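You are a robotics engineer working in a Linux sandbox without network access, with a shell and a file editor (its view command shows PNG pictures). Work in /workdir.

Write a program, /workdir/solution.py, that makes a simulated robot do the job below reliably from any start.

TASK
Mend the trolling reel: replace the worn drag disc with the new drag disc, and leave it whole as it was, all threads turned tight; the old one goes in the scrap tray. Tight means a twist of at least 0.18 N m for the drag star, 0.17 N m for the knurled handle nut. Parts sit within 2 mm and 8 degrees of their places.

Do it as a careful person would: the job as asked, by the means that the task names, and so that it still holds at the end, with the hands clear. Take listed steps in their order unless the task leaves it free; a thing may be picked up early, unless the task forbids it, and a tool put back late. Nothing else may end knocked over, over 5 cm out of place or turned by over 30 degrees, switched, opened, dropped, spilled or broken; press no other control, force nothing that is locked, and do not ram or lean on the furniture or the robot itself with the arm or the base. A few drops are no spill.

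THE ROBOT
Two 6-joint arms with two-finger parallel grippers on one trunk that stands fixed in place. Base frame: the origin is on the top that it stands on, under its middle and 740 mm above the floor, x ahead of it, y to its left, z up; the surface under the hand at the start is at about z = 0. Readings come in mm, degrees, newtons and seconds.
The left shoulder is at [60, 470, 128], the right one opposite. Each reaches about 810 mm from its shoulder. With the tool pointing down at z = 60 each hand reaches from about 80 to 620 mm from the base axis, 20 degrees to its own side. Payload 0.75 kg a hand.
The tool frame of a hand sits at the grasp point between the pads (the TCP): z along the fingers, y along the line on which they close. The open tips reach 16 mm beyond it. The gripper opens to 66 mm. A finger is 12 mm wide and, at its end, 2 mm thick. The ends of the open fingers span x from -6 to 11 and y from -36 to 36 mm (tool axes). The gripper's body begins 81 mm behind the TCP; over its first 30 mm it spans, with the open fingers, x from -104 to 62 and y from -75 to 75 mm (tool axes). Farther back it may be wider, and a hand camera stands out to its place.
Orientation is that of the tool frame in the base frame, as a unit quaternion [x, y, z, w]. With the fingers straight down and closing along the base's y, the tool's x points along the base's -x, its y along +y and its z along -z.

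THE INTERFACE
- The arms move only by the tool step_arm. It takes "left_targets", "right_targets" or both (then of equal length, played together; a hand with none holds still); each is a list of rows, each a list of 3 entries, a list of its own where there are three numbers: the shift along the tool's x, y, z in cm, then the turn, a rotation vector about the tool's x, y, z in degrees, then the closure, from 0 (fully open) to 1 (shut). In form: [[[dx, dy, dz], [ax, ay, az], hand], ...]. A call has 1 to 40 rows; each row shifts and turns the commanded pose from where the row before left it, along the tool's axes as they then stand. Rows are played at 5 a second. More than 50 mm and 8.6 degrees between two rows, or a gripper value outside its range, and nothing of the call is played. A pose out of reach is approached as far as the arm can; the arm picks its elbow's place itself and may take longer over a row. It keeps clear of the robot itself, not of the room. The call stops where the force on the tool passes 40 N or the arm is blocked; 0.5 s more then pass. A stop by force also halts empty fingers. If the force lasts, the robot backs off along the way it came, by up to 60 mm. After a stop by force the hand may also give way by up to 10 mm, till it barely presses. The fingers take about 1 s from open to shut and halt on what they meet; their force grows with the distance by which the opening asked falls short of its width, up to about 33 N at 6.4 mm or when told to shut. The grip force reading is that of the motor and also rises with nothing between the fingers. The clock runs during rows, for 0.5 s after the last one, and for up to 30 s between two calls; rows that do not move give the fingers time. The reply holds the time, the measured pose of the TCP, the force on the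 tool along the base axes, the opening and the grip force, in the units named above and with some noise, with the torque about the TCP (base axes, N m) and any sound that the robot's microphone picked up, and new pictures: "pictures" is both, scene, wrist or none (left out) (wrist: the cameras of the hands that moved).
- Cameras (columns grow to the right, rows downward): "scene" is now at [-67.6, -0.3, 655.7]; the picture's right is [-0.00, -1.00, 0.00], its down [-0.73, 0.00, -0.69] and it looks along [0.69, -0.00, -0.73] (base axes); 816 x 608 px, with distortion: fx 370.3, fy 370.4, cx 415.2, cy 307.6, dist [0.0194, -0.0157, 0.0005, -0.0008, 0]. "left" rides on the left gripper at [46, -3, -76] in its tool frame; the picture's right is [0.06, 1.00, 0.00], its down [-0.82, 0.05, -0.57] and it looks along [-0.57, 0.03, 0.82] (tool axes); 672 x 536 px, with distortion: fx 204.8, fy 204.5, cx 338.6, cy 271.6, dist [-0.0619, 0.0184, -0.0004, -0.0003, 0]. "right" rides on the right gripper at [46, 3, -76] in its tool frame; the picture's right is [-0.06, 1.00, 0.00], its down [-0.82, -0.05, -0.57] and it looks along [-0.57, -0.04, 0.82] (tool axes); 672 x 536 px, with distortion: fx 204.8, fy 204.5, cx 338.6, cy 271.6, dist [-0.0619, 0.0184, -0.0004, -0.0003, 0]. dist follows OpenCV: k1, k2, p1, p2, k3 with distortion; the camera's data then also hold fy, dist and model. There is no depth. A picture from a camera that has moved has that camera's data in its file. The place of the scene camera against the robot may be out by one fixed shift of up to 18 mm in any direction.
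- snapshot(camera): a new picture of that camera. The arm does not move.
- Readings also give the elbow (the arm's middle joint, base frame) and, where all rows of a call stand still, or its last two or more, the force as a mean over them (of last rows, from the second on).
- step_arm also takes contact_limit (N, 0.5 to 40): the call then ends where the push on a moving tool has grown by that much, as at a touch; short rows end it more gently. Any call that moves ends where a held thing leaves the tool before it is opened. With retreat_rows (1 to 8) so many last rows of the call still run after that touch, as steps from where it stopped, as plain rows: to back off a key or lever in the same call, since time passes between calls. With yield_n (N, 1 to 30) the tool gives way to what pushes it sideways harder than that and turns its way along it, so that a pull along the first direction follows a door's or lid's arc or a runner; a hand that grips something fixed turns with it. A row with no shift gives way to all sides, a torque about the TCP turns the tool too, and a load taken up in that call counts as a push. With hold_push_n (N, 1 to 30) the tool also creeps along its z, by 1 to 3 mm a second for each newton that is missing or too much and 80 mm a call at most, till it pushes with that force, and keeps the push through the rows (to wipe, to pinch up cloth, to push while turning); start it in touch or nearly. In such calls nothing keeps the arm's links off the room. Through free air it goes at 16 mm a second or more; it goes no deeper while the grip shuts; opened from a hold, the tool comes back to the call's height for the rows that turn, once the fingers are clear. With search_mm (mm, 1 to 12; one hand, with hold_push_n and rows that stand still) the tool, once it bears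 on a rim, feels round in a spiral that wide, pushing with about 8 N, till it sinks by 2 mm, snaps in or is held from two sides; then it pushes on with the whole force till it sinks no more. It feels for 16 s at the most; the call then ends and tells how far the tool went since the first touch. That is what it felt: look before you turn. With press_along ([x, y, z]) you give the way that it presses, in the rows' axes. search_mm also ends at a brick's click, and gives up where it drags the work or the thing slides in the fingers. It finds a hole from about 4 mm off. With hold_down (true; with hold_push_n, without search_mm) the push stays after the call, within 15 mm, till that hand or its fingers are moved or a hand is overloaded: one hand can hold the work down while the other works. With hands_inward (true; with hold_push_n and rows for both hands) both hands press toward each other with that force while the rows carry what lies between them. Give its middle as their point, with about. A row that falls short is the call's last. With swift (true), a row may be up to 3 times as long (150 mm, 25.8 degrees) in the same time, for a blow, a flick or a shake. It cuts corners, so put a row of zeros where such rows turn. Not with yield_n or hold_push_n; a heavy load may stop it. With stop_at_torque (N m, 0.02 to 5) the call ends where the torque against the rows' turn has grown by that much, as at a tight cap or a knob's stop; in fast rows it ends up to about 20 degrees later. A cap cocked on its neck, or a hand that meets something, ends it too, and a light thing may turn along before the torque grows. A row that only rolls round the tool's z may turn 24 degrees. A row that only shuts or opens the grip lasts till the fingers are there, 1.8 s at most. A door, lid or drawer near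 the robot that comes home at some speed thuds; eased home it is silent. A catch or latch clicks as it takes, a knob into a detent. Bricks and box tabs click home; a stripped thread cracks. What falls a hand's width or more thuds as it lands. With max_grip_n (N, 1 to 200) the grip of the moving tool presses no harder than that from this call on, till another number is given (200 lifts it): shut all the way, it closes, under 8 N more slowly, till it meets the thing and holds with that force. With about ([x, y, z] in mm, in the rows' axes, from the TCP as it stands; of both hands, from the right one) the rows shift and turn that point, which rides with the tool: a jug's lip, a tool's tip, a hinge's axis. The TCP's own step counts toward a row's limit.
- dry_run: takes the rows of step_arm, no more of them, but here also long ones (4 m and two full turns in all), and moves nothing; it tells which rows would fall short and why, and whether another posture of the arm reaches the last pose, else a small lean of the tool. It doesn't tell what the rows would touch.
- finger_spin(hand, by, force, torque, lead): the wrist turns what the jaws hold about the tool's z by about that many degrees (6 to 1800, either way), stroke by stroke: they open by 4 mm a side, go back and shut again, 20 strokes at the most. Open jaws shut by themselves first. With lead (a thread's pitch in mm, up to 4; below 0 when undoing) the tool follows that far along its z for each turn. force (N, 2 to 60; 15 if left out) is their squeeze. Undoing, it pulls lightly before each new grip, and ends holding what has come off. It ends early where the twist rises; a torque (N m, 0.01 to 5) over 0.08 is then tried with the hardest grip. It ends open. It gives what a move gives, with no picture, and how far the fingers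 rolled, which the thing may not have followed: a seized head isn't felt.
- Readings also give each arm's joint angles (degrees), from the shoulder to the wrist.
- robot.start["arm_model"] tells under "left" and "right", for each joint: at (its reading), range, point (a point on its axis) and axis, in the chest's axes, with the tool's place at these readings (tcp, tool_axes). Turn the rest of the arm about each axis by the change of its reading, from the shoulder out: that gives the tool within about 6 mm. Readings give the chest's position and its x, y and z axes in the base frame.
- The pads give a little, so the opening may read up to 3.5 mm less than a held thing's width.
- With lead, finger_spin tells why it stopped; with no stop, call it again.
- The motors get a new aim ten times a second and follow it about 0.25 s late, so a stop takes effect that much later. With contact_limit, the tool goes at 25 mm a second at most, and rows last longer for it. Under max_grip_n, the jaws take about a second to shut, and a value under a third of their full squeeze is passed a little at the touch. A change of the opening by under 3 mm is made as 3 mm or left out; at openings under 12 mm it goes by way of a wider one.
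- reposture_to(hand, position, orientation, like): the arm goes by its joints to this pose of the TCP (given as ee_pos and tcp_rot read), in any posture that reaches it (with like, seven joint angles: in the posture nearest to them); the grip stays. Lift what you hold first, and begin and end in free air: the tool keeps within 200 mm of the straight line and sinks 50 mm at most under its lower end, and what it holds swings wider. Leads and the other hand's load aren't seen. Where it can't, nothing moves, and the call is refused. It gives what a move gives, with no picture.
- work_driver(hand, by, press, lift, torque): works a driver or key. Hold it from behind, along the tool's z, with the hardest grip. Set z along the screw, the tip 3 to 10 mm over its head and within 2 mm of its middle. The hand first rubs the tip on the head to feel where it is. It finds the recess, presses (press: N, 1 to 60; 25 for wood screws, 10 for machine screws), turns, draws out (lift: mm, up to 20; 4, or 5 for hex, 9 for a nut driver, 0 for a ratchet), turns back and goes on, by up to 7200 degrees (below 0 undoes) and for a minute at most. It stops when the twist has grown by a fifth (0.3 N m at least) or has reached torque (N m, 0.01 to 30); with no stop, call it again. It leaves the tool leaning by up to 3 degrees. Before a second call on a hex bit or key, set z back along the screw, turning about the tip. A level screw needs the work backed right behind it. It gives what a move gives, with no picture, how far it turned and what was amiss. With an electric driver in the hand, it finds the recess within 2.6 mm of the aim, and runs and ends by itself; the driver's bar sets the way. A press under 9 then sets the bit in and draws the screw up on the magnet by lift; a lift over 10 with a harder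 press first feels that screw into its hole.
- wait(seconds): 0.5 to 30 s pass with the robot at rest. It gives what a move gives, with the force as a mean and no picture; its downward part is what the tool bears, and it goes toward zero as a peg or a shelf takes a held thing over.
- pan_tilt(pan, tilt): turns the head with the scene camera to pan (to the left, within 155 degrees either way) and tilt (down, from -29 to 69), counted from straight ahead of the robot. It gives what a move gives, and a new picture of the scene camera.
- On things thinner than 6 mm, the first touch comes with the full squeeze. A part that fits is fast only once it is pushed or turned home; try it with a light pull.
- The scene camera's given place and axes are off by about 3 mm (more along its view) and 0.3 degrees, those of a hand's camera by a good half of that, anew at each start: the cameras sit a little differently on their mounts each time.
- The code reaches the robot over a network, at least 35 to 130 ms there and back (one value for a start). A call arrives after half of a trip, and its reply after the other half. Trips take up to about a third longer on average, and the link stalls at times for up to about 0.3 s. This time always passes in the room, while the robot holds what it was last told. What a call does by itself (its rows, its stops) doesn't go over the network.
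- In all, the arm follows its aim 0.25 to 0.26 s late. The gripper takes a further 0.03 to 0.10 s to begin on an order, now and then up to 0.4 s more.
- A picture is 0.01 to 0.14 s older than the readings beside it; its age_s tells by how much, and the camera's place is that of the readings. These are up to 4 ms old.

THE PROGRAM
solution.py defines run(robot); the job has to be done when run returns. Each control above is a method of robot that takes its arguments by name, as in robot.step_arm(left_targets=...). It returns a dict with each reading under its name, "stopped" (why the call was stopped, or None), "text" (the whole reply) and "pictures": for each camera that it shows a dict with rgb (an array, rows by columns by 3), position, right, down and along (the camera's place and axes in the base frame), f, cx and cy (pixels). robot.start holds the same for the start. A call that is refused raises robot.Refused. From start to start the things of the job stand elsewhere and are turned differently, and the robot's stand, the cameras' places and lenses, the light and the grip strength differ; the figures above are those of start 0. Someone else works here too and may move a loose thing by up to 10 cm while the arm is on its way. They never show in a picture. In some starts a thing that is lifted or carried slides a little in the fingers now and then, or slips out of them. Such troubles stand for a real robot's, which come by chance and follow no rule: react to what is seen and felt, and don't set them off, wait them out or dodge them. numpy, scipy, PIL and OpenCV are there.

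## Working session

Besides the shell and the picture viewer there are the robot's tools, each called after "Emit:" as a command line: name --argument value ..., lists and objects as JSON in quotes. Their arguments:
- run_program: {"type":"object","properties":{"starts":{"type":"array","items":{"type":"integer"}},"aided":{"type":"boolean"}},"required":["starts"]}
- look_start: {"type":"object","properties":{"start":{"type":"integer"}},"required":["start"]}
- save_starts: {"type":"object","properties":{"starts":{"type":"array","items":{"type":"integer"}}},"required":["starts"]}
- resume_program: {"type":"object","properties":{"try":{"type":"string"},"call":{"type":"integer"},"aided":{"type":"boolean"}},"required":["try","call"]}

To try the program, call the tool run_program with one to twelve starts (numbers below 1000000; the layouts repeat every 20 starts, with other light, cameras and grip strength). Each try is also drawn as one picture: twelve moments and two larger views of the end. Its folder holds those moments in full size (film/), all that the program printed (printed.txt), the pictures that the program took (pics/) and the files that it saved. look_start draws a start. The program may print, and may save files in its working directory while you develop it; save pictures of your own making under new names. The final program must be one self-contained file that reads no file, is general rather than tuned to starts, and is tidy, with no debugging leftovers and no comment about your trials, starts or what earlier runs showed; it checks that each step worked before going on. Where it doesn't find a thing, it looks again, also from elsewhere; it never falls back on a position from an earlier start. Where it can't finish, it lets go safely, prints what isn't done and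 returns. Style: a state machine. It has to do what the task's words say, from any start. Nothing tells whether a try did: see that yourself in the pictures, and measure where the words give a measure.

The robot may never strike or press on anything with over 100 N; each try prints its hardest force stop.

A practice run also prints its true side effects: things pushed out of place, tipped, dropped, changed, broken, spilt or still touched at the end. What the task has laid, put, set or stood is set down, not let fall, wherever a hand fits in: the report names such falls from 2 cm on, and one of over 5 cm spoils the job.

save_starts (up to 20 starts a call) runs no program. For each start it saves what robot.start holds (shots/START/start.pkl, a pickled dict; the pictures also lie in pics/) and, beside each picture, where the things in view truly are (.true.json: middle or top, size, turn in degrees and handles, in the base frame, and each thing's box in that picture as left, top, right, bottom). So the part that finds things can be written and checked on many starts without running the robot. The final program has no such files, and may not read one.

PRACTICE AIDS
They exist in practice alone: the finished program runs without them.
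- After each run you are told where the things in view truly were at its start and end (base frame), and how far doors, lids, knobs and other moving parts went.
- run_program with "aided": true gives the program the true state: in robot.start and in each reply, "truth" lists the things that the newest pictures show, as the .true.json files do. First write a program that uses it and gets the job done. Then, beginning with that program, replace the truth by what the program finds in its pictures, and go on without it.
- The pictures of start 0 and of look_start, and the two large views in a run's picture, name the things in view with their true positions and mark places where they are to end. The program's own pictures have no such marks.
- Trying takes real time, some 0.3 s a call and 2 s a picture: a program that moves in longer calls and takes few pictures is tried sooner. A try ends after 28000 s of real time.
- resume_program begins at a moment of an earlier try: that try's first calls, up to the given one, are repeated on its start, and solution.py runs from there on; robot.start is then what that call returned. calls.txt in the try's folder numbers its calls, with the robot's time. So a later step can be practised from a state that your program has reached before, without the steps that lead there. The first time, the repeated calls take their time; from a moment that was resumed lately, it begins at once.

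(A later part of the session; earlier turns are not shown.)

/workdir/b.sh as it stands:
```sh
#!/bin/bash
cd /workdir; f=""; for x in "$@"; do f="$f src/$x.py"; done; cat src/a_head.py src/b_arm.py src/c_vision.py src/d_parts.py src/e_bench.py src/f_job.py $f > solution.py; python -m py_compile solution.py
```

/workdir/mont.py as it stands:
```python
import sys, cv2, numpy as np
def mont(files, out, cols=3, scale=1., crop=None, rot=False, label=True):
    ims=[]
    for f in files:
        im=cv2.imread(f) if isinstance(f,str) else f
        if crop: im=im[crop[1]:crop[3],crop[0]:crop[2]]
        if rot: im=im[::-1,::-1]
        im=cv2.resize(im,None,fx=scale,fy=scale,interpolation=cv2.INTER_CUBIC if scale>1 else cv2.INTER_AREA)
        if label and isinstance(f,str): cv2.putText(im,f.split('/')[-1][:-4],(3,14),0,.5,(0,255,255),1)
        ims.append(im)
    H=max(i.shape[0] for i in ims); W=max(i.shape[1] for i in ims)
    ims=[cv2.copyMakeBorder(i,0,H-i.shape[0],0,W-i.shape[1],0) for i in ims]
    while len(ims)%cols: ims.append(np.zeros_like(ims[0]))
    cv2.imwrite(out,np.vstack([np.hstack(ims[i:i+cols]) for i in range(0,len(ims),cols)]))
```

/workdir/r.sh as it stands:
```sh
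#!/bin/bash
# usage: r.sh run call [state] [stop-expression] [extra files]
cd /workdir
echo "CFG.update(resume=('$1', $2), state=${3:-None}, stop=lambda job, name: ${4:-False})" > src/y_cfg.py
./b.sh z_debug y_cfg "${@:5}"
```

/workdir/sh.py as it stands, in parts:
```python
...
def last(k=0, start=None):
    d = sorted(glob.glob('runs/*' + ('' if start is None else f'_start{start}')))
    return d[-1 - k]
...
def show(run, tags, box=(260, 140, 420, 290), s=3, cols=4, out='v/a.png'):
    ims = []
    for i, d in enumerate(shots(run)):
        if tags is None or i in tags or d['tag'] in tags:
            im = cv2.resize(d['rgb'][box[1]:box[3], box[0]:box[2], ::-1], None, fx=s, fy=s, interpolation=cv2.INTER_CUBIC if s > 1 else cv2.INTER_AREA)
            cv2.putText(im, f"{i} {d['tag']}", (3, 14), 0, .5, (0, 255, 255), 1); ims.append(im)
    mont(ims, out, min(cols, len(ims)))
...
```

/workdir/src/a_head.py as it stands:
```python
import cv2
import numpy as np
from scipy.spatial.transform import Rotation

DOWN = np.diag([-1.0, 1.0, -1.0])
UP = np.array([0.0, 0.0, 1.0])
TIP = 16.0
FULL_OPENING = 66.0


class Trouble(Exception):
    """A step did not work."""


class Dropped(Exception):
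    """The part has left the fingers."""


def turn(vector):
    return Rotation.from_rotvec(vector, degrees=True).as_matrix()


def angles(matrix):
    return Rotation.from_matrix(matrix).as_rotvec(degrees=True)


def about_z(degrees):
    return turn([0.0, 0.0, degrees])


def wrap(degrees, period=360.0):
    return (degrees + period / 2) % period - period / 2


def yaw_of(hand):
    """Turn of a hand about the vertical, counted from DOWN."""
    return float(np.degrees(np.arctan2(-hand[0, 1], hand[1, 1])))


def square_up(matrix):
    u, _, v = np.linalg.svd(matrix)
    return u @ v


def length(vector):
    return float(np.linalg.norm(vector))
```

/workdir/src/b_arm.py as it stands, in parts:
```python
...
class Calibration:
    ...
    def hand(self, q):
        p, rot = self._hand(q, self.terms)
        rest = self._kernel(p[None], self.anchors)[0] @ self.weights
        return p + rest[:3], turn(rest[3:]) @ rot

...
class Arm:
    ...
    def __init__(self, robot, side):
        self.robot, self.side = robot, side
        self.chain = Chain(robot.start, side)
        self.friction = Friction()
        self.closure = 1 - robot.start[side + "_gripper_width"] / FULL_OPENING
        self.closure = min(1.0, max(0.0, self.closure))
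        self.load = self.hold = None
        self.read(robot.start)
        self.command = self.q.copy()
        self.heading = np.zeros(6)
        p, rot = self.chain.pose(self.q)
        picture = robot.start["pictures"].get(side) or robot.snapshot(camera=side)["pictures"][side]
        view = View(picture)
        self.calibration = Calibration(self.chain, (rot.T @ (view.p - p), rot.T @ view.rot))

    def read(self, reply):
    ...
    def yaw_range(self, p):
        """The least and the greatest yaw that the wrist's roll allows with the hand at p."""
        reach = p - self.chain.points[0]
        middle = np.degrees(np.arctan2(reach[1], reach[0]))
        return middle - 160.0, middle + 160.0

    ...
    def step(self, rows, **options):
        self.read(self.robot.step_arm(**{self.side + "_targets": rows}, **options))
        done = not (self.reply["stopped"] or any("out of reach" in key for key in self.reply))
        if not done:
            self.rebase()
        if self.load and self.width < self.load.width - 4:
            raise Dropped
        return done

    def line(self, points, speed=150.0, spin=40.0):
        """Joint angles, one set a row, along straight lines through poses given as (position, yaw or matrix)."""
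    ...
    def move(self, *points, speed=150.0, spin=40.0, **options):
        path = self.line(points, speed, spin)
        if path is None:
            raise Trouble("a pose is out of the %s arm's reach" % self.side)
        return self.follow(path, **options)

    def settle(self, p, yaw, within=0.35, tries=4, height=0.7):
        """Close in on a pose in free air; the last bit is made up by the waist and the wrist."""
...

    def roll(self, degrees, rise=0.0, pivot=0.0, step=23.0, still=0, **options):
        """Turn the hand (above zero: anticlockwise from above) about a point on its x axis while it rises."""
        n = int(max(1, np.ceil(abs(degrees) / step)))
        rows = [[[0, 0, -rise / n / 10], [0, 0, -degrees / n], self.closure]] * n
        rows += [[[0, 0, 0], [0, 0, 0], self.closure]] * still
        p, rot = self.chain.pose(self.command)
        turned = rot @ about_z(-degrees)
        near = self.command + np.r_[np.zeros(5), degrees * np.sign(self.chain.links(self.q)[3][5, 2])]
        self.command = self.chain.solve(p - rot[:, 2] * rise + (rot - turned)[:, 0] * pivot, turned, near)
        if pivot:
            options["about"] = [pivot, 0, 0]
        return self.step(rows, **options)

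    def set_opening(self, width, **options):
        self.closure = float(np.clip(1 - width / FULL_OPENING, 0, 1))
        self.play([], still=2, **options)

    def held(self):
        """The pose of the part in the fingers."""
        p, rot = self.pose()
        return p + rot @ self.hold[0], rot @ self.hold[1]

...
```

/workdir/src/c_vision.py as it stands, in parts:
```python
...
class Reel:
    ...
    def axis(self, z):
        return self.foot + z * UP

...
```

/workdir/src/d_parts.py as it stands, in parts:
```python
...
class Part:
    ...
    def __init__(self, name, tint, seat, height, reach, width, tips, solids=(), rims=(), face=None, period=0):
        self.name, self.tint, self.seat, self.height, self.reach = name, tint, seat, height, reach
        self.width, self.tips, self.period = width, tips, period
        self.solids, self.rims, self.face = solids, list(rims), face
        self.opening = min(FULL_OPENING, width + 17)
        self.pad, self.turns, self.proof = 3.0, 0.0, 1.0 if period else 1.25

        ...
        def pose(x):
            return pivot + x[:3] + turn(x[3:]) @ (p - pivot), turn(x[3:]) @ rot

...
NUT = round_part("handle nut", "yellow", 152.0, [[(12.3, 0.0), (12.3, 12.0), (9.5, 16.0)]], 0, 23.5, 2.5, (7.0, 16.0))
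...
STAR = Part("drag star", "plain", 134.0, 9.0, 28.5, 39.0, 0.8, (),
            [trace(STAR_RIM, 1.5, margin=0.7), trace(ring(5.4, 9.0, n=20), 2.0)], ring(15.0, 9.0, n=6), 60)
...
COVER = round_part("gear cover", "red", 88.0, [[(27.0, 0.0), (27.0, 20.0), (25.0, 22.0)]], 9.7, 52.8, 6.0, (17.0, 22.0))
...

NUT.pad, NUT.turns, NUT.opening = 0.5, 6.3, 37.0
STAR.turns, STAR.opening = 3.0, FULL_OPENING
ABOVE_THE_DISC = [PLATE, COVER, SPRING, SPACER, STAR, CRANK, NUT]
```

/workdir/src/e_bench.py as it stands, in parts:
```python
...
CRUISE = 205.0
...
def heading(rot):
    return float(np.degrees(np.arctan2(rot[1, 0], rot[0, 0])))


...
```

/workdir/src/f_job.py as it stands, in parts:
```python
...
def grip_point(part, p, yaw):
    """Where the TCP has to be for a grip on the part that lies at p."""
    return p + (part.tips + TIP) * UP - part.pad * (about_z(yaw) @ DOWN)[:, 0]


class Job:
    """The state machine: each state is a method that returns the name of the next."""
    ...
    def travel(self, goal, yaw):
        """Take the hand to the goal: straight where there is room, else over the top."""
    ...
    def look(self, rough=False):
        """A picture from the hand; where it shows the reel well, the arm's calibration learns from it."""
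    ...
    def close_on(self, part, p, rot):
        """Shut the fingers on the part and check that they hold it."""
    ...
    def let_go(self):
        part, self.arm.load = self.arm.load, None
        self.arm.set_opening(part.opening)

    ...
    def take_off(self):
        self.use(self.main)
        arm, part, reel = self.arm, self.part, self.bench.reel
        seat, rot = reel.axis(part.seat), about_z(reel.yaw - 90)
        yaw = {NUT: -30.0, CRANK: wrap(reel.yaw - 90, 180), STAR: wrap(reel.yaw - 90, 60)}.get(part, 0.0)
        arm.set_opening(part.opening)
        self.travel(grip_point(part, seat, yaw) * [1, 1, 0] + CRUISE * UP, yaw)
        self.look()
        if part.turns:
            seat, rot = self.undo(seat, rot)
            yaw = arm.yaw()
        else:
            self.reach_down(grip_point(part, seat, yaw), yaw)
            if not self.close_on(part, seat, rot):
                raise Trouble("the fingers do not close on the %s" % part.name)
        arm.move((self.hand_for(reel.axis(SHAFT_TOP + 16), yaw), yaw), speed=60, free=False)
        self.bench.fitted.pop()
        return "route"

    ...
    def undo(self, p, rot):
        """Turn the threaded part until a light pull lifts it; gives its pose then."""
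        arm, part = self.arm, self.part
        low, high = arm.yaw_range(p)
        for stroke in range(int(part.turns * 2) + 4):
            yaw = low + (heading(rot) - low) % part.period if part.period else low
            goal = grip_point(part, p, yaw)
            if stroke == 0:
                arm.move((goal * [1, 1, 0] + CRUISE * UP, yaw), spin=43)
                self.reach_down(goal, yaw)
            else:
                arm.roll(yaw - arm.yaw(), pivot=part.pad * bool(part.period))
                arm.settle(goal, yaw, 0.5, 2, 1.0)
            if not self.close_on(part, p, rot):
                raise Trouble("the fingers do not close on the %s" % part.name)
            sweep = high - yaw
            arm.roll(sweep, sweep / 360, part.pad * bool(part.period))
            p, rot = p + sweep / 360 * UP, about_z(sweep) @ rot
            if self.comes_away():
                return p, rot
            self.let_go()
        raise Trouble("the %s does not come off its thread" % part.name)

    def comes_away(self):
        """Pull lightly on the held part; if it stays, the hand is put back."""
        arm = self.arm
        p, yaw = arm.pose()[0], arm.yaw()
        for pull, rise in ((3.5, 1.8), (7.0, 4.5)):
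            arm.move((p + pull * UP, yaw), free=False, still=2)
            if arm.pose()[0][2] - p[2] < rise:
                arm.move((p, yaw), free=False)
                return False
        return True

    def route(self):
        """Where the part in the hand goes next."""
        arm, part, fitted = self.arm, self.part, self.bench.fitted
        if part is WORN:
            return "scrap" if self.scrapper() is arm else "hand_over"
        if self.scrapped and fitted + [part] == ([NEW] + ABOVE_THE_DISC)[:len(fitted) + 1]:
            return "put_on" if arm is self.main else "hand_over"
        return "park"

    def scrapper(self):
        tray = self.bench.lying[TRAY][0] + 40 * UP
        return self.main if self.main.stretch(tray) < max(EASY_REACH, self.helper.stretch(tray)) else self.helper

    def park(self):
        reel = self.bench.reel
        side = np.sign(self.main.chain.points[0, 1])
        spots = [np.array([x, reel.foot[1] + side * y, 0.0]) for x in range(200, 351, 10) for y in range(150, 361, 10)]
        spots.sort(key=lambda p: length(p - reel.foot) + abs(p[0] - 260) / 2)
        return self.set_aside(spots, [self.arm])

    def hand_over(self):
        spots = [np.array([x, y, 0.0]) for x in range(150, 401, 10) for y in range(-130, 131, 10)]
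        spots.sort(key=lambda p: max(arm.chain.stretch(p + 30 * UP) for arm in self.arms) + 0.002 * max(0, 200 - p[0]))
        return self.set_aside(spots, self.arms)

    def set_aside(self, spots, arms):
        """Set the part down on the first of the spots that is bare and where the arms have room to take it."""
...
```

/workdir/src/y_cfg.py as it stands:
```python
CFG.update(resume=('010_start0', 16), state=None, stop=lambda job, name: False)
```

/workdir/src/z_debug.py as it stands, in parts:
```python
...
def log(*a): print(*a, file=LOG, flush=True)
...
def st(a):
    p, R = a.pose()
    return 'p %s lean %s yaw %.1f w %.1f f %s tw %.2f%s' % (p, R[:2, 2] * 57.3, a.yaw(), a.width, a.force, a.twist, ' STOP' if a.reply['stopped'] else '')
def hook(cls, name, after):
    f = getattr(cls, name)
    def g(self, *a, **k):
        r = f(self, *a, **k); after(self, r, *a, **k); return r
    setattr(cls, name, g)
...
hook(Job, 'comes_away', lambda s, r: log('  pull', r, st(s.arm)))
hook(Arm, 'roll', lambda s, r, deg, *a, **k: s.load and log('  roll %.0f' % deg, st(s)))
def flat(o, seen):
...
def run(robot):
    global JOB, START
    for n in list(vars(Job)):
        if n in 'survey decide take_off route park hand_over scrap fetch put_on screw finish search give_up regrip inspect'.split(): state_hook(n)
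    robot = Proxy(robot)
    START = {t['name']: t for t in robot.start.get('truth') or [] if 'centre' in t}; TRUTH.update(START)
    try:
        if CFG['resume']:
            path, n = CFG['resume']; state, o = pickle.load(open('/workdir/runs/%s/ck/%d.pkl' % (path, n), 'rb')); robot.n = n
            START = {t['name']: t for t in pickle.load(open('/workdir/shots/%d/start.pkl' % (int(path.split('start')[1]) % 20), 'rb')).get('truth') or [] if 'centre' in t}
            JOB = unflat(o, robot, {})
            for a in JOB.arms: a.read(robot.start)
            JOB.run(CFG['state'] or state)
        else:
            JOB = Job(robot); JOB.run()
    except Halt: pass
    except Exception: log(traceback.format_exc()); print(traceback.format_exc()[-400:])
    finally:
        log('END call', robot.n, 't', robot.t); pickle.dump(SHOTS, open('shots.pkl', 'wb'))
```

```bash
cd /workdir; cat runs/017_start0/log.txt | grep -v "^None *$\|reel #" | sed 's/lean \[[^]]*\]//; s/p \[[^]]*\]//; s/f \[[^]]*\]//; s/roll -3//' | cut -c1-200 | paste - - - ; python -c "
from sh import *
show(last(), [2,6,10], box=(280,200,400,300), s=4, cols=3)"
```

```text
== take_off handle nut [left] call 16 t 0	  close True err [ 0.7 -0.8 -0.2]   yaw 59.9 w 23.8  tw 0.11	PAD 0.5
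     yaw 57.7 w 23.8  tw -0.24	     yaw 54.8 w 23.4  tw -0.24	     yaw 52.1 w 23.4  tw -0.25
     yaw 48.7 w 23.4  tw -0.25	     yaw 46.0 w 23.4  tw -0.35	     yaw 43.3 w 23.4  tw -0.29
     yaw 40.1 w 23.4  tw -0.37	     yaw 37.1 w 23.4  tw -0.41	true [300 200 152] yaw -99 tilt 0
     yaw 34.0 w 23.8  tw -0.46	     yaw 30.9 w 23.8  tw -0.41	     yaw 27.8 w 23.8  tw -0.41
     yaw 24.7 w 23.8  tw -0.26	     yaw 21.3 w 23.8  tw -0.14	     yaw 18.4 w 23.1  tw -0.26
     yaw 15.5 w 23.1  tw -0.27	     yaw 12.8 w 22.8  tw -0.30	true [300 200 152] yaw -101 tilt 0
     yaw 9.7 w 22.8  tw -0.35	     yaw 5.7 w 22.4  tw -0.03	     yaw 3.6 w 22.1  tw -0.39
     yaw 0.3 w 21.4  tw -0.30	     yaw -2.3 w 21.4  tw -0.36	     yaw -5.6 w 20.8  tw -0.20
     yaw -8.3 w 20.5  tw -0.32	     yaw -11.5 w 20.1  tw -0.36	true [300 200 152] yaw -102 tilt 0
  close True err [ 0.4 -0.3 -1. ]   yaw 60.0 w 23.8  tw -0.03	PAD 3.0	     yaw 57.7 w 23.8  tw -0.32
     yaw 54.8 w 23.8  tw -0.28	     yaw 51.8 w 23.8  tw -0.20	     yaw 48.6 w 23.4  tw -0.16
     yaw 45.5 w 23.1  tw -0.17	     yaw 43.0 w 23.1  tw -0.32	     yaw 40.1 w 22.8  tw -0.40
     yaw 37.5 w 23.1  tw -0.55	true [300 200 152] yaw -103 tilt 0	     yaw 34.3 w 23.4  tw -0.52
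     yaw 31.4 w 23.4  tw -0.46	     yaw 28.6 w 23.8  tw -0.52	     yaw 25.6 w 23.8  tw -0.42
     yaw 22.3 w 23.8  tw -0.41	     yaw 19.1 w 23.8  tw -0.37	     yaw 15.8 w 23.8  tw -0.33
     yaw 12.8 w 23.8  tw -0.27	true [300 200 152] yaw -105 tilt 0	     yaw 9.6 w 23.4  tw -0.20
     yaw 6.7 w 23.1  tw -0.19	     yaw 3.8 w 23.1  tw -0.30	     yaw 1.0 w 23.1  tw -0.46
     yaw -2.0 w 23.1  tw -0.56	     yaw -5.0 w 23.4  tw -0.54	     yaw -7.9 w 23.8  tw -0.51
     yaw -11.5 w 23.8  tw -0.22	true [300 200 152] yaw -107 tilt 0	  close True err [ 0.5 -0.2  0.7]   yaw 59.9 w 23.8  tw 0.09
PAD 5.5	     yaw 58.1 w 23.8  tw -0.37	     yaw 55.1 w 23.8  tw -0.37
     yaw 52.2 w 23.8  tw -0.37	     yaw 49.4 w 23.8  tw -0.30	     yaw 46.5 w 23.8  tw -0.29
     yaw 43.4 w 23.8  tw -0.28	     yaw 40.3 w 23.8  tw -0.25	     yaw 37.4 w 23.4  tw -0.31
true [300 200 152] yaw -108 tilt 0	     yaw 34.4 w 23.4  tw -0.31	     yaw 31.6 w 23.4  tw -0.36
     yaw 28.8 w 23.4  tw -0.40	     yaw 25.7 w 23.4  tw -0.45	     yaw 23.0 w 23.8  tw -0.47
     yaw 19.5 w 23.4  tw -0.34	     yaw 16.7 w 23.4  tw -0.39	     yaw 13.3 w 23.1  tw -0.28
true [300 200 152] yaw -109 tilt 0	     yaw 10.7 w 22.8  tw -0.31	     yaw 7.6 w 22.4  tw -0.38
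     yaw 5.0 w 22.4  tw -0.38	     yaw 2.0 w 22.1  tw -0.49	    TEXT 128 ['stopped in row 4 (left hand): the held thing left the tool; the commanded pose is now the measured one']
  RAISED Dropped()   yaw -1.1 w 0.0  tw 0.04 STOP	Traceback (most recent call last):	  File "solution.py", line 1502, in run
    JOB.run(CFG['state'] or state)	    ~~~~~~~^^^^^^^^^^^^^^^^^^^^^^^	  File "solution.py", line 994, in run
    state = getattr(self, state)()	  File "solution.py", line 1486, in g	    try: return f(self)
                ~^^^^^^	  File "solution.py", line 1175, in take_off	    seat, rot = self.undo(seat, rot)
                ~~~~~~~~~^^^^^^^^^^^	  File "solution.py", line 1519, in undo	    arm.roll(-3, 0, pad, still=3)
    ~~~~~~~~^^^^^^^^^^^^^^^^^^^^^	  File "solution.py", line 1433, in g	    r = f(self, *a, **k); after(self, r, *a, **k); return r
  File "solution.py", line 398, in roll	    return self.step(rows, **options)	           ~~~~~~~~~^^^^^^^^^^^^^^^^^
  File "solution.py", line 322, in step	    raise Dropped	<run_path>.Dropped
	END call 128 t 160.4	
```

View /workdir/v/a.png

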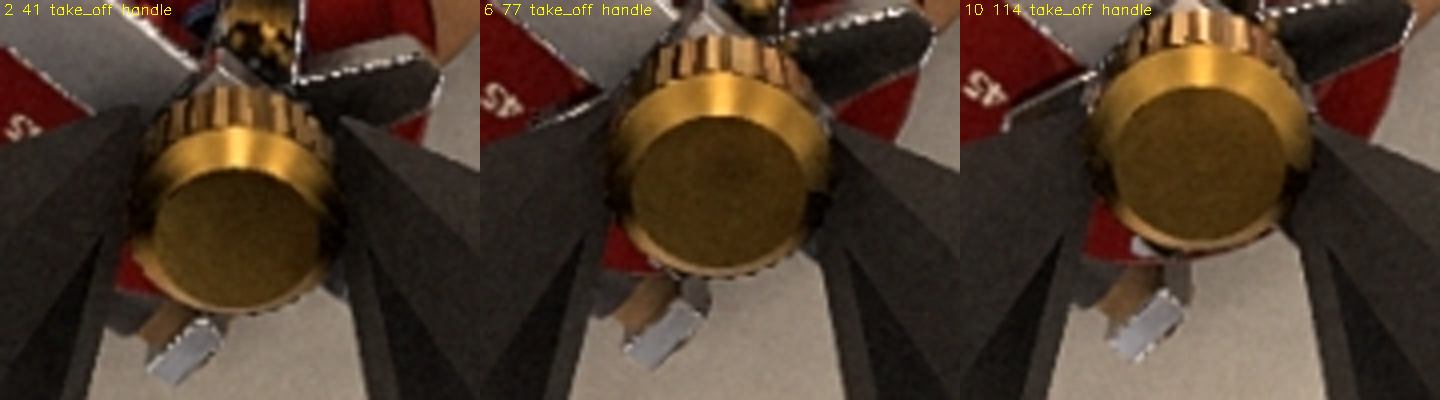

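```bash
cd /workdir; python - <<'E'
def sub(f, *pairs):
    s=open(f).read()
    for a,b in pairs:
        assert a in s, a
        s=s.replace(a,b)
    open(f,'w').write(s)
sub('src/a_head.py', ("TIP = 16.0\n", "TIP = 16.0\nPAD = 3.0\n"))
sub('src/d_parts.py', ("self.pad, self.turns, self.proof = 3.0, 0.0, 1.0 if period else 1.25", "self.turns, self.tight, self.proof = 0.0, 0.0, 1.0 if period else 1.25"),
 ("NUT.pad, NUT.turns, NUT.opening = 0.5, 6.3, 37.0\nSTAR.turns, STAR.opening = 3.0, FULL_OPENING", "NUT.turns, NUT.tight, NUT.opening = 6.3, 0.17, 37.0\nSTAR.turns, STAR.tight, STAR.opening = 3.0, 0.18, FULL_OPENING"))
sub('src/b_arm.py', ('''    def roll(self, degrees, rise=0.0, pivot=0.0, step=23.0, still=0, **options):
        """Turn the hand (above zero: anticlockwise from above) about a point on its x axis while it rises."""''',
'''    def roll(self, degrees, rise=0.0, step=23.0, still=0, **options):
        """Turn the hand about the middle of its pads (above zero: anticlockwise from above) while it rises."""'''),
("[:, 0] * pivot, turned, near)\n        if pivot:\n            options[\"about\"] = [pivot, 0, 0]\n        return self.step(rows, **options)",
 "[:, 0] * PAD, turned, near)\n        done = self.step(rows, about=[PAD, 0, 0], **options)\n        if not self.load and abs(degrees) > 90:\n            self.idle_twists.append(abs(self.twist))\n        return done"),
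("        self.load = self.hold = None\n", "        self.load = self.hold = None\n        self.idle_twists, self.sounds = [], []\n"),
("        done = not (self.reply[\"stopped\"]", "        self.sounds += [line for line in self.reply[\"text\"].splitlines() if line.startswith(\"heard\")]\n        done = not (self.reply[\"stopped\"]"))
sub('src/f_job.py', ("part.pad * (about", "PAD * (about"), (", pivot=part.pad * bool(part.period))", ")"), (", part.pad * bool(part.period))", ")"),
('''        self.let_go()
        self.bench.fitted.append(part)
        arm.move((arm.pose()[0] + 20 * UP, yaw), speed=60)
        self.look()
        arm.move((arm.pose()[0] * [1, 1, 0] + CRUISE * UP, yaw), speed=100)
        return "decide"

    def screw(self):
        return None
''', '''        self.let_go()
        self.bench.fitted.append(part)
        return "press_home" if part is COVER else "withdraw"

    def withdraw(self):
        arm = self.arm
        arm.move((arm.pose()[0] + 20 * UP, arm.yaw()), speed=60)
        self.look()
        arm.move((arm.pose()[0] * [1, 1, 0] + CRUISE * UP, arm.yaw()), speed=100)
        return "decide"

    def press_home(self):
        """Push the cover onto its catch with both fingertips."""
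        arm, yaw = self.arm, self.arm.yaw()
        top = grip_point(COVER, self.bench.reel.axis(COVER.seat + COVER.height - COVER.tips), yaw)
        arm.move((top + 6 * UP, yaw), speed=60)
        arm.set_opening(34)
        arm.settle(top + 5 * UP, yaw)
        for depth in range(3, 22, 2):
            if any("snap" in sound for sound in arm.sounds) or arm.force[2] > 33:
                break
            arm.move((top - depth * UP, yaw), speed=20, free=False, still=2)
        arm.move((top + 3 * UP, yaw), speed=40, free=False)
        if not any("snap" in sound for sound in arm.sounds):
            raise Trouble("the gear cover does not snap home")
        return "withdraw"

    def screw(self):
        arm, part, reel = self.arm, self.part, self.bench.reel
        low, high = arm.yaw_range(reel.foot)
        rot, turned = about_z(heading(arm.held()[1])), 0.0
        for stroke in range(int(part.turns * 2) + 6):
            before = arm.yaw()
            brisk = max(0.0, min(before - low, 360 * (part.turns - 0.5) - turned))
            free = brisk < 10 or arm.roll(-brisk, -brisk / 360, stop_at_torque=0.12)
            if free and arm.yaw() - low > 10:
                free = arm.roll(low - arm.yaw(), (low - arm.yaw()) / 360, 8.0, stop_at_torque=0.12)
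            tight = not free and self.tighten(low - 10)
            turned += before - arm.yaw()
            rot = about_z(arm.yaw() - before) @ rot
            if stroke == 0 and self.comes_away():
                raise Trouble("the %s does not take its thread" % part.name)
            self.let_go()
            if tight:
                self.bench.fitted.append(part)
                return "withdraw"
            p = reel.axis(part.seat + max(0.0, part.turns - turned / 360))
            yaw = high - (high - heading(rot)) % part.period if part.period else high
            arm.roll(yaw - arm.yaw())
            arm.settle(grip_point(part, p, yaw), yaw, 0.5, 3, 0.8)
            if not self.close_on(part, p, rot):
                raise Trouble("the fingers do not close on the %s" % part.name)
        raise Trouble("the %s does not get tight" % part.name)

    def tighten(self, last_yaw):
        """Turn on in small steps until the twist, less the wrist's own friction, is well above what is asked."""
        arm, twists = self.arm, []
        while arm.yaw() > last_yaw and len(twists) < 25:
            arm.roll(-2.5, still=2)
            twists.append(-arm.twist - np.mean(arm.idle_twists))
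            if len(twists) > 1 and min(twists[-2:]) > 1.6 * self.part.tight:
                return True
        return False
'''),
('''        arm, part, reel = self.arm, self.part, self.bench.reel
        low, high = arm.yaw_range(reel.foot)
        yaw = high if''', '''        arm, part, reel = self.arm, self.part, self.bench.reel
        low, high = arm.yaw_range(reel.foot)
        arm.sounds.clear()
        yaw = high if'''))
sub('src/z_debug.py', ("put_on screw finish", "put_on screw withdraw press_home finish"), ("log('  roll %.0f' % deg, st(s))", "log('  roll %.0f' % deg, st(s), 'idle %.2f' % np.mean(s.idle_twists or [0]))"))
E
./b.sh z_debug; grep -n "pad" src/[a-f]*.py
```

```text
src/b_arm.py:342:        """Turn the hand about the middle of its pads (above zero: anticlockwise from above) while it rises."""
src/c_vision.py:297:        score = sum(cv2.matchTemplate(np.pad(g, reach), m, cv2.TM_CCORR) for g, m in zip(gains, masks))
```

Emit:
run_program --starts '[0,1,2,3,4,5]' --aided true

```text
start 0: the program ran to its end; ended at 274 s after 158 calls; force stops 0; side effects: reel star is still touched; reel star does not stay where it was left; picture: runs/018_start0/film.png
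truly, at the start (base frame, mm): new drag disc middle [262.0, 64.0, 19.0], turned -88.0 degrees; drag spring stack middle [300.0, 200.0, 118.0], turned -90.0 degrees; crank handle middle [300.0, 200.0, 160.0], turned -90.0 degrees; gear cover middle [300.0, 200.0, 99.0], turned -90.0 degrees; drag star middle [300.0, 200.0, 138.0], turned -90.0 degrees; knurled handle nut middle [300.0, 200.0, 160.0], turned -90.0 degrees; scrap tray top [372.0, -72.0, 4.0], turned -106.0 degrees; white stand middle [262.0, 64.0, 8.0], turned -88.0 degrees; leaflet middle [613.0, 183.0, 133.0], turned -98.0 degrees
truly, at the end (base frame, mm): new drag disc middle [262.0, 64.0, 19.0], turned -88.0 degrees; pressure plate middle [300.0, 200.0, 108.0], turned -90.0 degrees; drag spring stack middle [300.0, 200.0, 118.0], turned -90.0 degrees; spacer sleeve middle [300.0, 200.0, 128.0], turned -90.0 degrees; crank handle middle [261.0, 396.0, 15.0], turned 0.0 degrees; gear cover middle [300.0, 200.0, 99.0], turned -90.0 degrees; drag star middle [249.0, 446.0, 36.0], turned 180.0 degrees; knurled handle nut middle [262.0, 345.0, 8.0], turned -120.0 degrees; scrap tray top [372.0, -72.0, 4.0], turned -106.0 degrees; white stand middle [262.0, 64.0, 8.0], turned -88.0 degrees; leaflet middle [613.0, 183.0, 133.0], turned -98.0 degrees
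ne 1249, in park
    return self.set_aside(spots, [self.arm])
           ~~~~~~~~~~~~~~^^^^^^^^^^^^^^^^^^^
  File "solution.py", line 1279, in set_aside
    self.set_down(spot, yaw)
    ~~~~~~~~~~~~~^^^^^^^^^^^
  File "solution.py", line 1296, in set_down
    raise Trouble("the %s does not lie where it was set down" % part.name)
<run_path>.Trouble: the drag star does not lie where it was set down

start 1: the program ran to its end; ended at 154 s after 89 calls; force stops 0; side effects: none; picture: runs/018_start1/film.png
truly, at the start (base frame, mm): new drag disc middle [205.0, -83.0, 19.0], turned -85.0 degrees; drag spring stack middle [250.0, 50.0, 118.0], turned -90.0 degrees; crank handle middle [250.0, 50.0, 160.0], turned -90.0 degrees; gear cover middle [250.0, 50.0, 99.0], turned -90.0 degrees; drag star middle [250.0, 50.0, 138.0], turned -90.0 degrees; knurled handle nut middle [250.0, 50.0, 160.0], turned -90.0 degrees; scrap tray top [196.0, -238.0, 4.0], turned -97.0 degrees; scrap tray middle [196.0, -238.0, 11.0], turned -97.0 degrees; white stand middle [205.0, -83.0, 8.0], turned -85.0 degrees; leaflet middle [593.0, 63.0, 133.0], turned -107.0 degrees
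truly, at the end (base frame, mm): new drag disc middle [205.0, -83.0, 19.0], turned -85.0 degrees; drag spring stack middle [250.0, 50.0, 118.0], turned -90.0 degrees; crank handle middle [250.0, 50.0, 160.0], turned -90.0 degrees; gear cover middle [250.0, 50.0, 99.0], turned -90.0 degrees; drag star middle [250.0, 50.0, 138.0], turned -90.0 degrees; knurled handle nut middle [318.0, 132.0, 12.0], turned 7.0 degrees; scrap tray top [196.0, -238.0, 4.0], turned -97.0 degrees; white stand middle [205.0, -83.0, 8.0], turned -85.0 degrees; scrap tray middle [196.0, -238.0, 11.0], turned -97.0 degrees; leaflet middle [593.0, 63.0, 133.0], turned -107.0 degrees
getattr(self, state)()
  File "solution.py", line 1545, in g
    try: return f(self)
                ~^^^^^^
  File "solution.py", line 1179, in take_off
    seat, rot = self.undo(seat, rot)
                ~~~~~~~~~^^^^^^^^^^^
  File "solution.py", line 1211, in undo
    raise Trouble("the fingers do not close on the %s" % part.name)
<run_path>.Trouble: the fingers do not close on the handle nut

start 2: the program ran to its end; ended at 17 s after 9 calls; force stops 0; side effects: none; picture: runs/018_start2/film.png
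truly, at the start (base frame, mm): new drag disc middle [161.0, -95.0, 19.0], turned -74.0 degrees; drag spring stack middle [200.0, 100.0, 118.0], turned -90.0 degrees; spacer sleeve middle [200.0, 100.0, 128.0], turned -90.0 degrees; crank handle middle [200.0, 100.0, 160.0], turned -90.0 degrees; gear cover middle [200.0, 100.0, 99.0], turned -90.0 degrees; drag star middle [200.0, 100.0, 138.0], turned -90.0 degrees; knurled handle nut middle [200.0, 100.0, 160.0], turned -90.0 degrees; scrap tray top [328.0, -52.0, 4.0], turned -64.0 degrees; leaflet middle [568.0, 118.0, 133.0], turned -106.0 degrees; reel grease tub middle [620.0, -420.0, 23.0], turned -90.0 degrees
truly, at the end (base frame, mm): new drag disc middle [161.0, -95.0, 19.0], turned -74.0 degrees; drag spring stack middle [200.0, 100.0, 118.0], turned -90.0 degrees; crank handle middle [200.0, 100.0, 160.0], turned -90.0 degrees; gear cover middle [200.0, 100.0, 99.0], turned -90.0 degrees; drag star middle [200.0, 100.0, 138.0], turned -90.0 degrees; knurled handle nut middle [200.0, 100.0, 160.0], turned -90.0 degrees; scrap tray top [328.0, -52.0, 4.0], turned -64.0 degrees; white stand middle [161.0, -95.0, 8.0], turned -74.0 degrees; scrap tray middle [328.0, -52.0, 11.0], turned -64.0 degrees; reel grease tub middle [620.0, -420.0, 23.0], turned -90.0 degrees
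.main)
    ~~~~~~~~^^^^^^^^^^^
  File "solution.py", line 1053, in use
    self.calibrate()
    ~~~~~~~~~~~~~~^^
  File "solution.py", line 1068, in calibrate
    self.travel(goal, facing + veer)
    ~~~~~~~~~~~^^^^^^^^^^^^^^^^^^^^^
  File "solution.py", line 1021, in travel
    raise Trouble("the %s hand was stopped on its way" % arm.side)
<run_path>.Trouble: the left hand was stopped on its way

start 3: the program ran to its end; ended at 198 s after 123 calls; force stops 0; side effects: none; picture: runs/018_start3/film.png
truly, at the start (base frame, mm): new drag disc middle [231.0, 86.0, 19.0], turned -90.0 degrees; drag spring stack middle [300.0, 200.0, 118.0], turned -90.0 degrees; crank handle middle [300.0, 200.0, 160.0], turned -90.0 degrees; gear cover middle [300.0, 200.0, 99.0], turned -90.0 degrees; drag star middle [300.0, 200.0, 138.0], turned -90.0 degrees; knurled handle nut middle [300.0, 200.0, 160.0], turned -90.0 degrees; scrap tray top [318.0, -80.0, 4.0], turned -115.0 degrees; leaflet middle [561.0, 134.0, 133.0], turned -99.0 degrees; white stand middle [231.0, 86.0, 8.0], turned -90.0 degrees
truly, at the end (base frame, mm): new drag disc middle [231.0, 86.0, 19.0], turned -90.0 degrees; drag spring stack middle [300.0, 200.0, 118.0], turned -90.0 degrees; crank handle middle [253.0, 395.0, 15.0], turned 0.0 degrees; gear cover middle [300.0, 200.0, 99.0], turned -90.0 degrees; drag star middle [300.0, 200.0, 138.0], turned -90.0 degrees; knurled handle nut middle [252.0, 347.0, 8.0], turned -109.0 degrees; scrap tray top [318.0, -80.0, 4.0], turned -115.0 degrees; white stand middle [231.0, 86.0, 8.0], turned -90.0 degrees; leaflet middle [561.0, 134.0, 133.0], turned -99.0 degrees; scrap tray middle [318.0, -80.0, 11.0], turned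 -115.0 degrees
 getattr(self, state)()
  File "solution.py", line 1545, in g
    try: return f(self)
                ~^^^^^^
  File "solution.py", line 1179, in take_off
    seat, rot = self.undo(seat, rot)
                ~~~~~~~~~^^^^^^^^^^^
  File "solution.py", line 1211, in undo
    raise Trouble("the fingers do not close on the %s" % part.name)
<run_path>.Trouble: the fingers do not close on the drag star

start 4: the program ran to its end; ended at 198 s after 124 calls; force stops 0; side effects: none; picture: runs/018_start4/film.png
truly, at the start (base frame, mm): new drag disc middle [356.0, -13.0, 19.0], turned -66.0 degrees; drag spring stack middle [300.0, 150.0, 118.0], turned -90.0 degrees; crank handle middle [300.0, 150.0, 160.0], turned -90.0 degrees; gear cover middle [300.0, 150.0, 99.0], turned -90.0 degrees; drag star middle [300.0, 150.0, 138.0], turned -90.0 degrees; knurled handle nut middle [300.0, 150.0, 160.0], turned -90.0 degrees; scrap tray top [367.0, -166.0, 4.0], turned -61.0 degrees; leaflet middle [535.0, 182.0, 133.0], turned -90.0 degrees; white stand middle [356.0, -13.0, 8.0], turned -66.0 degrees; scrap tray middle [367.0, -166.0, 11.0], turned -61.0 degrees
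truly, at the end (base frame, mm): new drag disc middle [356.0, -13.0, 19.0], turned -66.0 degrees; drag spring stack middle [300.0, 150.0, 118.0], turned -90.0 degrees; crank handle middle [269.0, 346.0, 15.0], turned 0.0 degrees; gear cover middle [300.0, 150.0, 99.0], turned -90.0 degrees; drag star middle [300.0, 150.0, 138.0], turned -90.0 degrees; knurled handle nut middle [267.0, 297.0, 8.0], turned -124.0 degrees; scrap tray top [367.0, -166.0, 4.0], turned -61.0 degrees; white stand middle [356.0, -13.0, 8.0], turned -66.0 degrees; leaflet middle [535.0, 182.0, 133.0], turned -90.0 degrees; scrap tray middle [367.0, -166.0, 11.0], turned -61.0 degrees
 getattr(self, state)()
  File "solution.py", line 1545, in g
    try: return f(self)
                ~^^^^^^
  File "solution.py", line 1179, in take_off
    seat, rot = self.undo(seat, rot)
                ~~~~~~~~~^^^^^^^^^^^
  File "solution.py", line 1211, in undo
    raise Trouble("the fingers do not close on the %s" % part.name)
<run_path>.Trouble: the fingers do not close on the drag star

start 5: the program ran to its end; ended at 71 s after 42 calls; force stops 0; side effects: none; picture: runs/018_start5/film.png
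truly, at the start (base frame, mm): new drag disc middle [327.0, -55.0, 19.0], turned -87.0 degrees; drag spring stack middle [250.0, 100.0, 118.0], turned -90.0 degrees; crank handle middle [250.0, 100.0, 160.0], turned -90.0 degrees; gear cover middle [250.0, 100.0, 99.0], turned -90.0 degrees; drag star middle [250.0, 100.0, 138.0], turned -90.0 degrees; knurled handle nut middle [250.0, 100.0, 160.0], turned -90.0 degrees; scrap tray top [248.0, -180.0, 4.0], turned -109.0 degrees; leaflet middle [514.0, 129.0, 133.0], turned -81.0 degrees; white stand middle [327.0, -55.0, 8.0], turned -87.0 degrees; scrap tray middle [248.0, -180.0, 11.0], turned -109.0 degrees
truly, at the end (base frame, mm): new drag disc middle [327.0, -55.0, 19.0], turned -87.0 degrees; drag spring stack middle [250.0, 100.0, 118.0], turned -90.0 degrees; crank handle middle [250.0, 100.0, 160.0], turned -94.0 degrees; gear cover middle [250.0, 100.0, 99.0], turned -90.0 degrees; drag star middle [250.0, 100.0, 138.0], turned -90.0 degrees; knurled handle nut middle [250.0, 100.0, 161.0], turned -129.0 degrees; scrap tray top [248.0, -180.0, 4.0], turned -109.0 degrees; white stand middle [327.0, -55.0, 8.0], turned -87.0 degrees; leaflet middle [514.0, 129.0, 133.0], turned -81.0 degrees; scrap tray middle [248.0, -180.0, 11.0], turned -109.0 degrees
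getattr(self, state)()
  File "solution.py", line 1545, in g
    try: return f(self)
                ~^^^^^^
  File "solution.py", line 1179, in take_off
    seat, rot = self.undo(seat, rot)
                ~~~~~~~~~^^^^^^^^^^^
  File "solution.py", line 1211, in undo
    raise Trouble("the fingers do not close on the %s" % part.name)
<run_path>.Trouble: the fingers do not close on the handle nut
```

```bash
cd /workdir; cat > lg.sh <<'E'
#!/bin/bash
# usage: lg.sh run [tail lines]
grep -v '^  File\|^    [~^ ]*$\|^Traceback\|^    [a-zA-Z].*(.*)$\|^<run_path' /workdir/runs/$1/log.txt | tail -${2:-30} | cut -c1-${3:-200}
E
chmod +x lg.sh; for s in 0 1 2 3 4 5; do echo "#### $s"; ./lg.sh 018_start$s 16 230; done
```

```text
#### 0
  roll 300 p [296.2 218.9 153.1] lean [-0.   0.2] yaw 113.0 w 39.9 f [ 5.2 -5.9  3.7] tw 0.13 idle 0.11
  pull False p [296.1 218.9 153.1] lean [-0.1  0.1] yaw 112.9 w 39.6 f [ 6.1 -8.  -2. ] tw 0.17
  close True err [ 1.   0.1 -0.2] p [294.4 216.4 152.2] lean [0.4 0.1] yaw -187.0 w 40.3 f [ 3.4 -2.4  4.6] tw 0.06
  roll 300 p [296.3 218.9 153.2] lean [-0.3  0.3] yaw 113.1 w 40.3 f [ 4.  -2.   6.3] tw 0.16 idle 0.10
  pull False p [296.3 218.9 153.3] lean [-0.1  0. ] yaw 113.0 w 40.3 f [ 7.2 -7.  -3.1] tw 0.20
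  close True err [1.  0.3 0.8] p [294.5 216.6 154. ] lean [0.  0.1] yaw -186.9 w 39.9 f [ 2.1 -0.6  3.8] tw 0.08
  roll 300 p [296.3 218.5 155. ] lean [-0.2  0.3] yaw 112.8 w 39.6 f [ 4.2 -1.7  6.5] tw 0.12 idle 0.10
  pull True p [296.1 218.4 163.1] lean [-0.3  0.3] yaw 112.8 w 39.6 f [-0.8  1.7 -6.3] tw 0.04
== park drag star [left] call 150 t 261
    locate #17 drag star r 12 at [257.5 474.1  69.3] off [-0.9  0.8 -0.1] rot [  7.2   0.7 179.2] 0.74 | 0.84 true [257.4 471 66] yaw -180 tilt 3
    hold [ 3.2 -0.4 17.7] [  -4.1   -2.1 -120.8]
  lower above 1.6 err [-1.3 -2.3  1.5] p [260.6 471.3  19.3] lean [-0.3 -0.5] yaw -60.0 w 39.6 f [-1.6 -2.4 14.3] tw -0.05
    locate #18 drag star r 15 NONE 0.24 | 0.38 true [245.4 462 31] yaw 180 tilt 2
  RAISED Trouble('the drag star does not lie where it was set down') p [259.  469.7  51.2] lean [-0.1 -0.4] yaw -59.9 w 66.0 f [-0.4  1.3 -7.1] tw 0.09

END call 158 t 274.3
#### 1
  roll 320 p [254.6  58.6 174.5] lean [-0.1  0.3] yaw 94.7 w 24.0 f [ 3.6 -6.   6.8] tw 0.13 idle 0.11
  pull False p [254.5  58.6 174.5] lean [-0.1  0.2] yaw 94.9 w 24.0 f [  4.8 -10.8   2.1] tw -0.17
  close True err [0.4 0.1 1. ] p [252.7  57.2 175. ] lean [-0.1  0.1] yaw -224.4 w 23.8 f [0.8 0.2 3.3] tw 0.18
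  roll 320 p [254.6  58.1 175.9] lean [-0.1  0.4] yaw 95.2 w 23.8 f [ 3.  -3.2  6.4] tw 0.16 idle 0.10
  pull False p [254.5  58.2 175.9] lean [-0.1  0.3] yaw 95.4 w 23.8 f [ 2.6 -5.1 -2.3] tw -0.04
  close True err [-0.1  0.7  1. ] p [252.1  57.8 176. ] lean [0.  0.2] yaw -224.4 w 23.5 f [-2.7  9.1 -1.1] tw 0.08
  roll 320 p [254.4  59.  176.6] lean [-0.1  0.9] yaw 95.2 w 23.3 f [ 3.  -6.6  5.5] tw 0.16 idle 0.10
  pull False p [254.3  59.1 176.6] lean [0.1 0.5] yaw 95.5 w 23.3 f [  5.1 -12.1   2.6] tw -0.13
  close True err [ 0.   0.4 -0.7] p [252.3  57.5 175.1] lean [0.  0.6] yaw -224.9 w 23.1 f [ 3.  -7.1 -0.8] tw -0.07
  roll 320 p [254.8  58.4 177. ] lean [-0.5  0.4] yaw 94.7 w 23.1 f [ 1.6 -5.8  0.6] tw 0.09 idle 0.09
  pull False p [253.7  57.3 178. ] lean [-0.2 -0.2] yaw 94.6 w 23.1 f [  4.1 -11.9   2.3] tw -0.12
    TEXT 85 ['heard: thud']
  close False err [-1.1 -1.4  0.2] p [251.2  55.7 176.9] lean [-0.2 -0.1] yaw -224.3 w 37.4 f [ 2.6 -6.9 -0. ] tw -0.13
  RAISED Trouble('the fingers do not close on the handle nut') p [251.2  55.7 176.9] lean [-0.2 -0.1] yaw -224.3 w 37.4 f [ 2.6 -6.9 -0. ] tw -0.13

END call 89 t 153.8
#### 2
== survey  [] call 0 t 0
    locate #-1 new disc r 420 at [ 161.3 -106.1   16. ] off [-138.7 -106.1    0. ] rot [ 0.   0.1 -0. ] 0.76 0.48 0.42 0.38 | 1.00 0.61 0.43 0.59 true [161 -95 16] yaw -74 tilt 0
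    locate #-1 scrap tray r 420 at [327.5 -62.4  -2.8] off [ 27.5 -62.4  -2.8] rot [ 0.   0.5 26. ] 0.85 0.84 0.60 0.49 | 0.91 0.91 0.60 0.55 
    reel #0 at [  1.4   0.2 245.3] innov [ -7.8 -14.8  -0.2] [ 0.4 -1.7  0.7] sd 1.2
    reel #2 at [ -5.6 105.2 219.7] innov [-0.3  2.3  1.2] [-0.  -0.2  0.1] sd 1.9
    TEXT 9 ["left hand out of reach, approached as far as the arm can: row 5 (row 5: the arm would meet the robot's body; short by 20.0 mm and 8.0 degrees)"]
  RAISED Trouble('the left hand was stopped on its way') p [120.4 153.1 228. ] lean [-0.2  0.7] yaw -38.8 w 65.9 f [ 0.5  7.6 -3.5] tw 0.12

END call 9 t 16.6
#### 3
== take_off crank [left] call 86 t 143
    reel #11 at [  1.5  -3.3 205.2] innov [ 1.2  1.  -0.2] [-0.4  0.3  0.1] sd 1.1
    reel #12 at [ -0.3  -2.8 166.2] innov [ 0.9  0.6 -0.5] [-0.3  0.5 -0.2] sd 0.7
  close True err [ 0.1 -1.1  0.1] p [305.5 186.9 161.9] lean [ 0.2 -0.2] yaw -90.0 w 17.9 f [-0.1 -0.8 -0. ] tw -0.11
== park crank [left] call 102 t 162
    locate #13 crank r 12 at [255.5 389.3  69.6] off [-0.3  0.3  0.9] rot [-0.9  1.6 -0.6] 0.62 | 0.53 true [256.4 386 68] yaw 0 tilt 1
    hold [ 4.4  0.3 16. ] [-0.7  0.9 -0.7]
  lower above 1.5 err [-2.9  0.   1.5] p [261.8 390.7  17.5] lean [-0.7  0.1] yaw 0.2 w 17.9 f [-2.5  1.7 -0.2] tw 0.01 STOP
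    locate #14 crank r 15 at [257.9 389.8   0.8] off [-0.4 -0.7  0.8] rot [ 0.1  1.  -0. ] 0.77 | 0.67 true [258.4 386 0] yaw 0 tilt 0
== take_off drag star [left] call 110 t 174
    reel #15 at [  4.2  -0.9 203.5] innov [-1.2  0.3  0.2] [-0.  -0.5  0. ] sd 0.8
    reel #16 at [ -3.4  -1.4 156.7] innov [ 1.2 -0.1 -0.4] [ 0.1  0.5 -0. ] sd 0.6
  close False err [ 0.4  0.9 -1.5] p [303.2 190.4 149.3] lean [-0.   0.3] yaw -150.0 w 66.0 f [-0.2  0.3  1.8] tw -0.01
  RAISED Trouble('the fingers do not close on the drag star') p [303.2 190.4 149.3] lean [-0.   0.3] yaw -150.0 w 66.0 f [-0.2  0.3  1.8] tw -0.01

END call 123 t 197.6
#### 4
== take_off crank [left] call 90 t 149
    reel #11 at [  2.1  -3.4 205.6] innov [ 0.5 -0.1 -0.2] [-0.1  0.2 -0.1] sd 0.9
    reel #12 at [  0.2  -2.7 167.3] innov [ 0.1 -0.  -0.4] [-0.   0.2 -0.1] sd 0.6
  close True err [ 1.  -0.2 -0.1] p [288.4 155.8 161.7] lean [0.2 0.1] yaw -89.9 w 17.9 f [ 0.1 -1.6  4.9] tw -0.04
== park crank [left] call 98 t 160
    locate #13 crank r 12 at [256.1 358.3  67.9] off [ 0.2  0.1 -0.3] rot [1.4 1.2 0.5] 0.67 | 0.56 true [254.4 356 67] yaw 0 tilt 0
    hold [ 3.   0.1 16.9] [1.7 0.7 0.1]
  lower above -0.8 err [-2.2 -0.7 -0.8] p [260.9 358.1  16.1] lean [-0.5 -0. ] yaw 0.2 w 17.9 f [-6.   1.3 16.8] tw -0.16
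    locate #14 crank r 15 at [257.9 357.3   0.5] off [-0.  -0.4  0.5] rot [0.2 0.7 0.3] 0.78 | 0.68 true [256.4 355 0] yaw 0 tilt 0
== take_off drag star [left] call 107 t 173
    reel #15 at [  4.4  -3.  205.6] innov [-0.8  0.1  0.4] [-0.1 -0.3  0. ] sd 0.7
    reel #16 at [ -2.    2.2 157.3] innov [ 0.2 -0.1  0.1] [ 0.   0.1 -0. ] sd 0.6
  close False err [-1.   0.9 -1.4] p [283.8 161.4 149.4] lean [0.  0.3] yaw -210.0 w 66.0 f [-0.9  0.8 -0.3] tw 0.02
  RAISED Trouble('the fingers do not close on the drag star') p [283.8 161.4 149.4] lean [0.  0.3] yaw -210.0 w 66.0 f [-0.9  0.8 -0.3] tw 0.02

END call 124 t 198.1
#### 5
    reel #1 at [ -0.3  -0.6 219.2] innov [2.3 2.3 0.8] [-0.2 -0.1  0. ] sd 1.1
    reel #2 at [-18.4 102.  217.4] innov [0.9 0.9 0.9] [ 0.6 -0.2  0. ] sd 2.1
    reel #3 at [-96.7  41.4 233.9] innov [ 1.  -1.5  2.2] [0.3 0.5 0.1] sd 2.7
    reel #4 at [-55.4 -37.3 219.4] innov [ 1.7 -0.1  1.5] [ 0.   0.6 -0.1] sd 1.9
    reel #5 at [  0.4  -0.9 216.4] innov [-0.5 -2.5  0.3] [ 0.8 -0.2  0.2] sd 1.0
    reel #6 at [-100.7  117.9  182.2] innov [-0.9  0.7  0.8] [-0.1  0.  -0. ] sd 2.2
== take_off handle nut [left] call 16 t 29
    reel #7 at [  2.7   0.1 210.3] innov [-0.4 -1.  -0.2] [-0.1 -0.1 -0. ] sd 0.9
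    reel #8 at [ -2.2   2.6 176.3] innov [ 2.4  0.1 -0.1] [-0.   1.   0.1] sd 2.2
  close True err [ 0.9 -0.6  3.1] p [242.1  94.5 173.6] lean [ 0.4 -0.2] yaw -223.9 w 23.7 f [ 3.6 -5.7 -0.9] tw 0.03
  roll 320 p [243.5  94.8 174.5] lean [0.1 0.1] yaw 95.5 w 23.7 f [ 2.1 -1.7  1.2] tw 0.08 idle 0.00
  pull False p [243.4  95.  174.5] lean [ 0.3 -0.4] yaw 95.8 w 23.7 f [ 3.4 -8.7  6.2] tw -0.03
  close False err [-0.7 -0.  -1.6] p [240.6  95.1 169.7] lean [0.  0.3] yaw -224.2 w 37.3 f [ 3.5 -7.3 -0.1] tw 0.08
  RAISED Trouble('the fingers do not close on the handle nut') p [240.6  95.1 169.7] lean [0.  0.3] yaw -224.2 w 37.3 f [ 3.5 -7.3 -0.1] tw 0.08

END call 42 t 70.7
```

```bash
cd /workdir; cat > src/x10.py <<'E'
def flog(s, r, path, *a, **k):
    p, R = s.pose(); pt, Rt = s.calibration.hand(path[-1])
    log('      follow n', len(path), 'err', p - pt, 'q err', np.round(s.q - path[-1], 2).tolist(), 'lag', np.round(s.q - s.command, 2).tolist(), 'hd', s.heading, 'f', s.force)
hook(Arm, 'follow', flog)
def take_off(self):
    arm, reel = self.arm, self.bench.reel
    log(np.round(arm.friction.x, 2).tolist())
    for yaw in (0, -224, 90):
        top = grip_point(NUT, reel.axis(168 - NUT.tips), yaw)
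        arm.set_opening(6)
        self.travel(top * [1, 1, 0] + CRUISE * UP, yaw); self.look()
        arm.move((top + 5 * UP, yaw), speed=50); arm.settle(top + 5 * UP, yaw)
        for d in (1, 3, 5, 7):
            arm.move((top - d * UP, yaw), speed=15, free=False, still=2); log('touch', d, arm.pose()[0] - top, st(arm))
        arm.move((top + 10 * UP, yaw), free=False)
    raise Halt
Job.take_off = take_off
E
./r.sh 018_start5 16 None False x10
```

```text
(no output)
```

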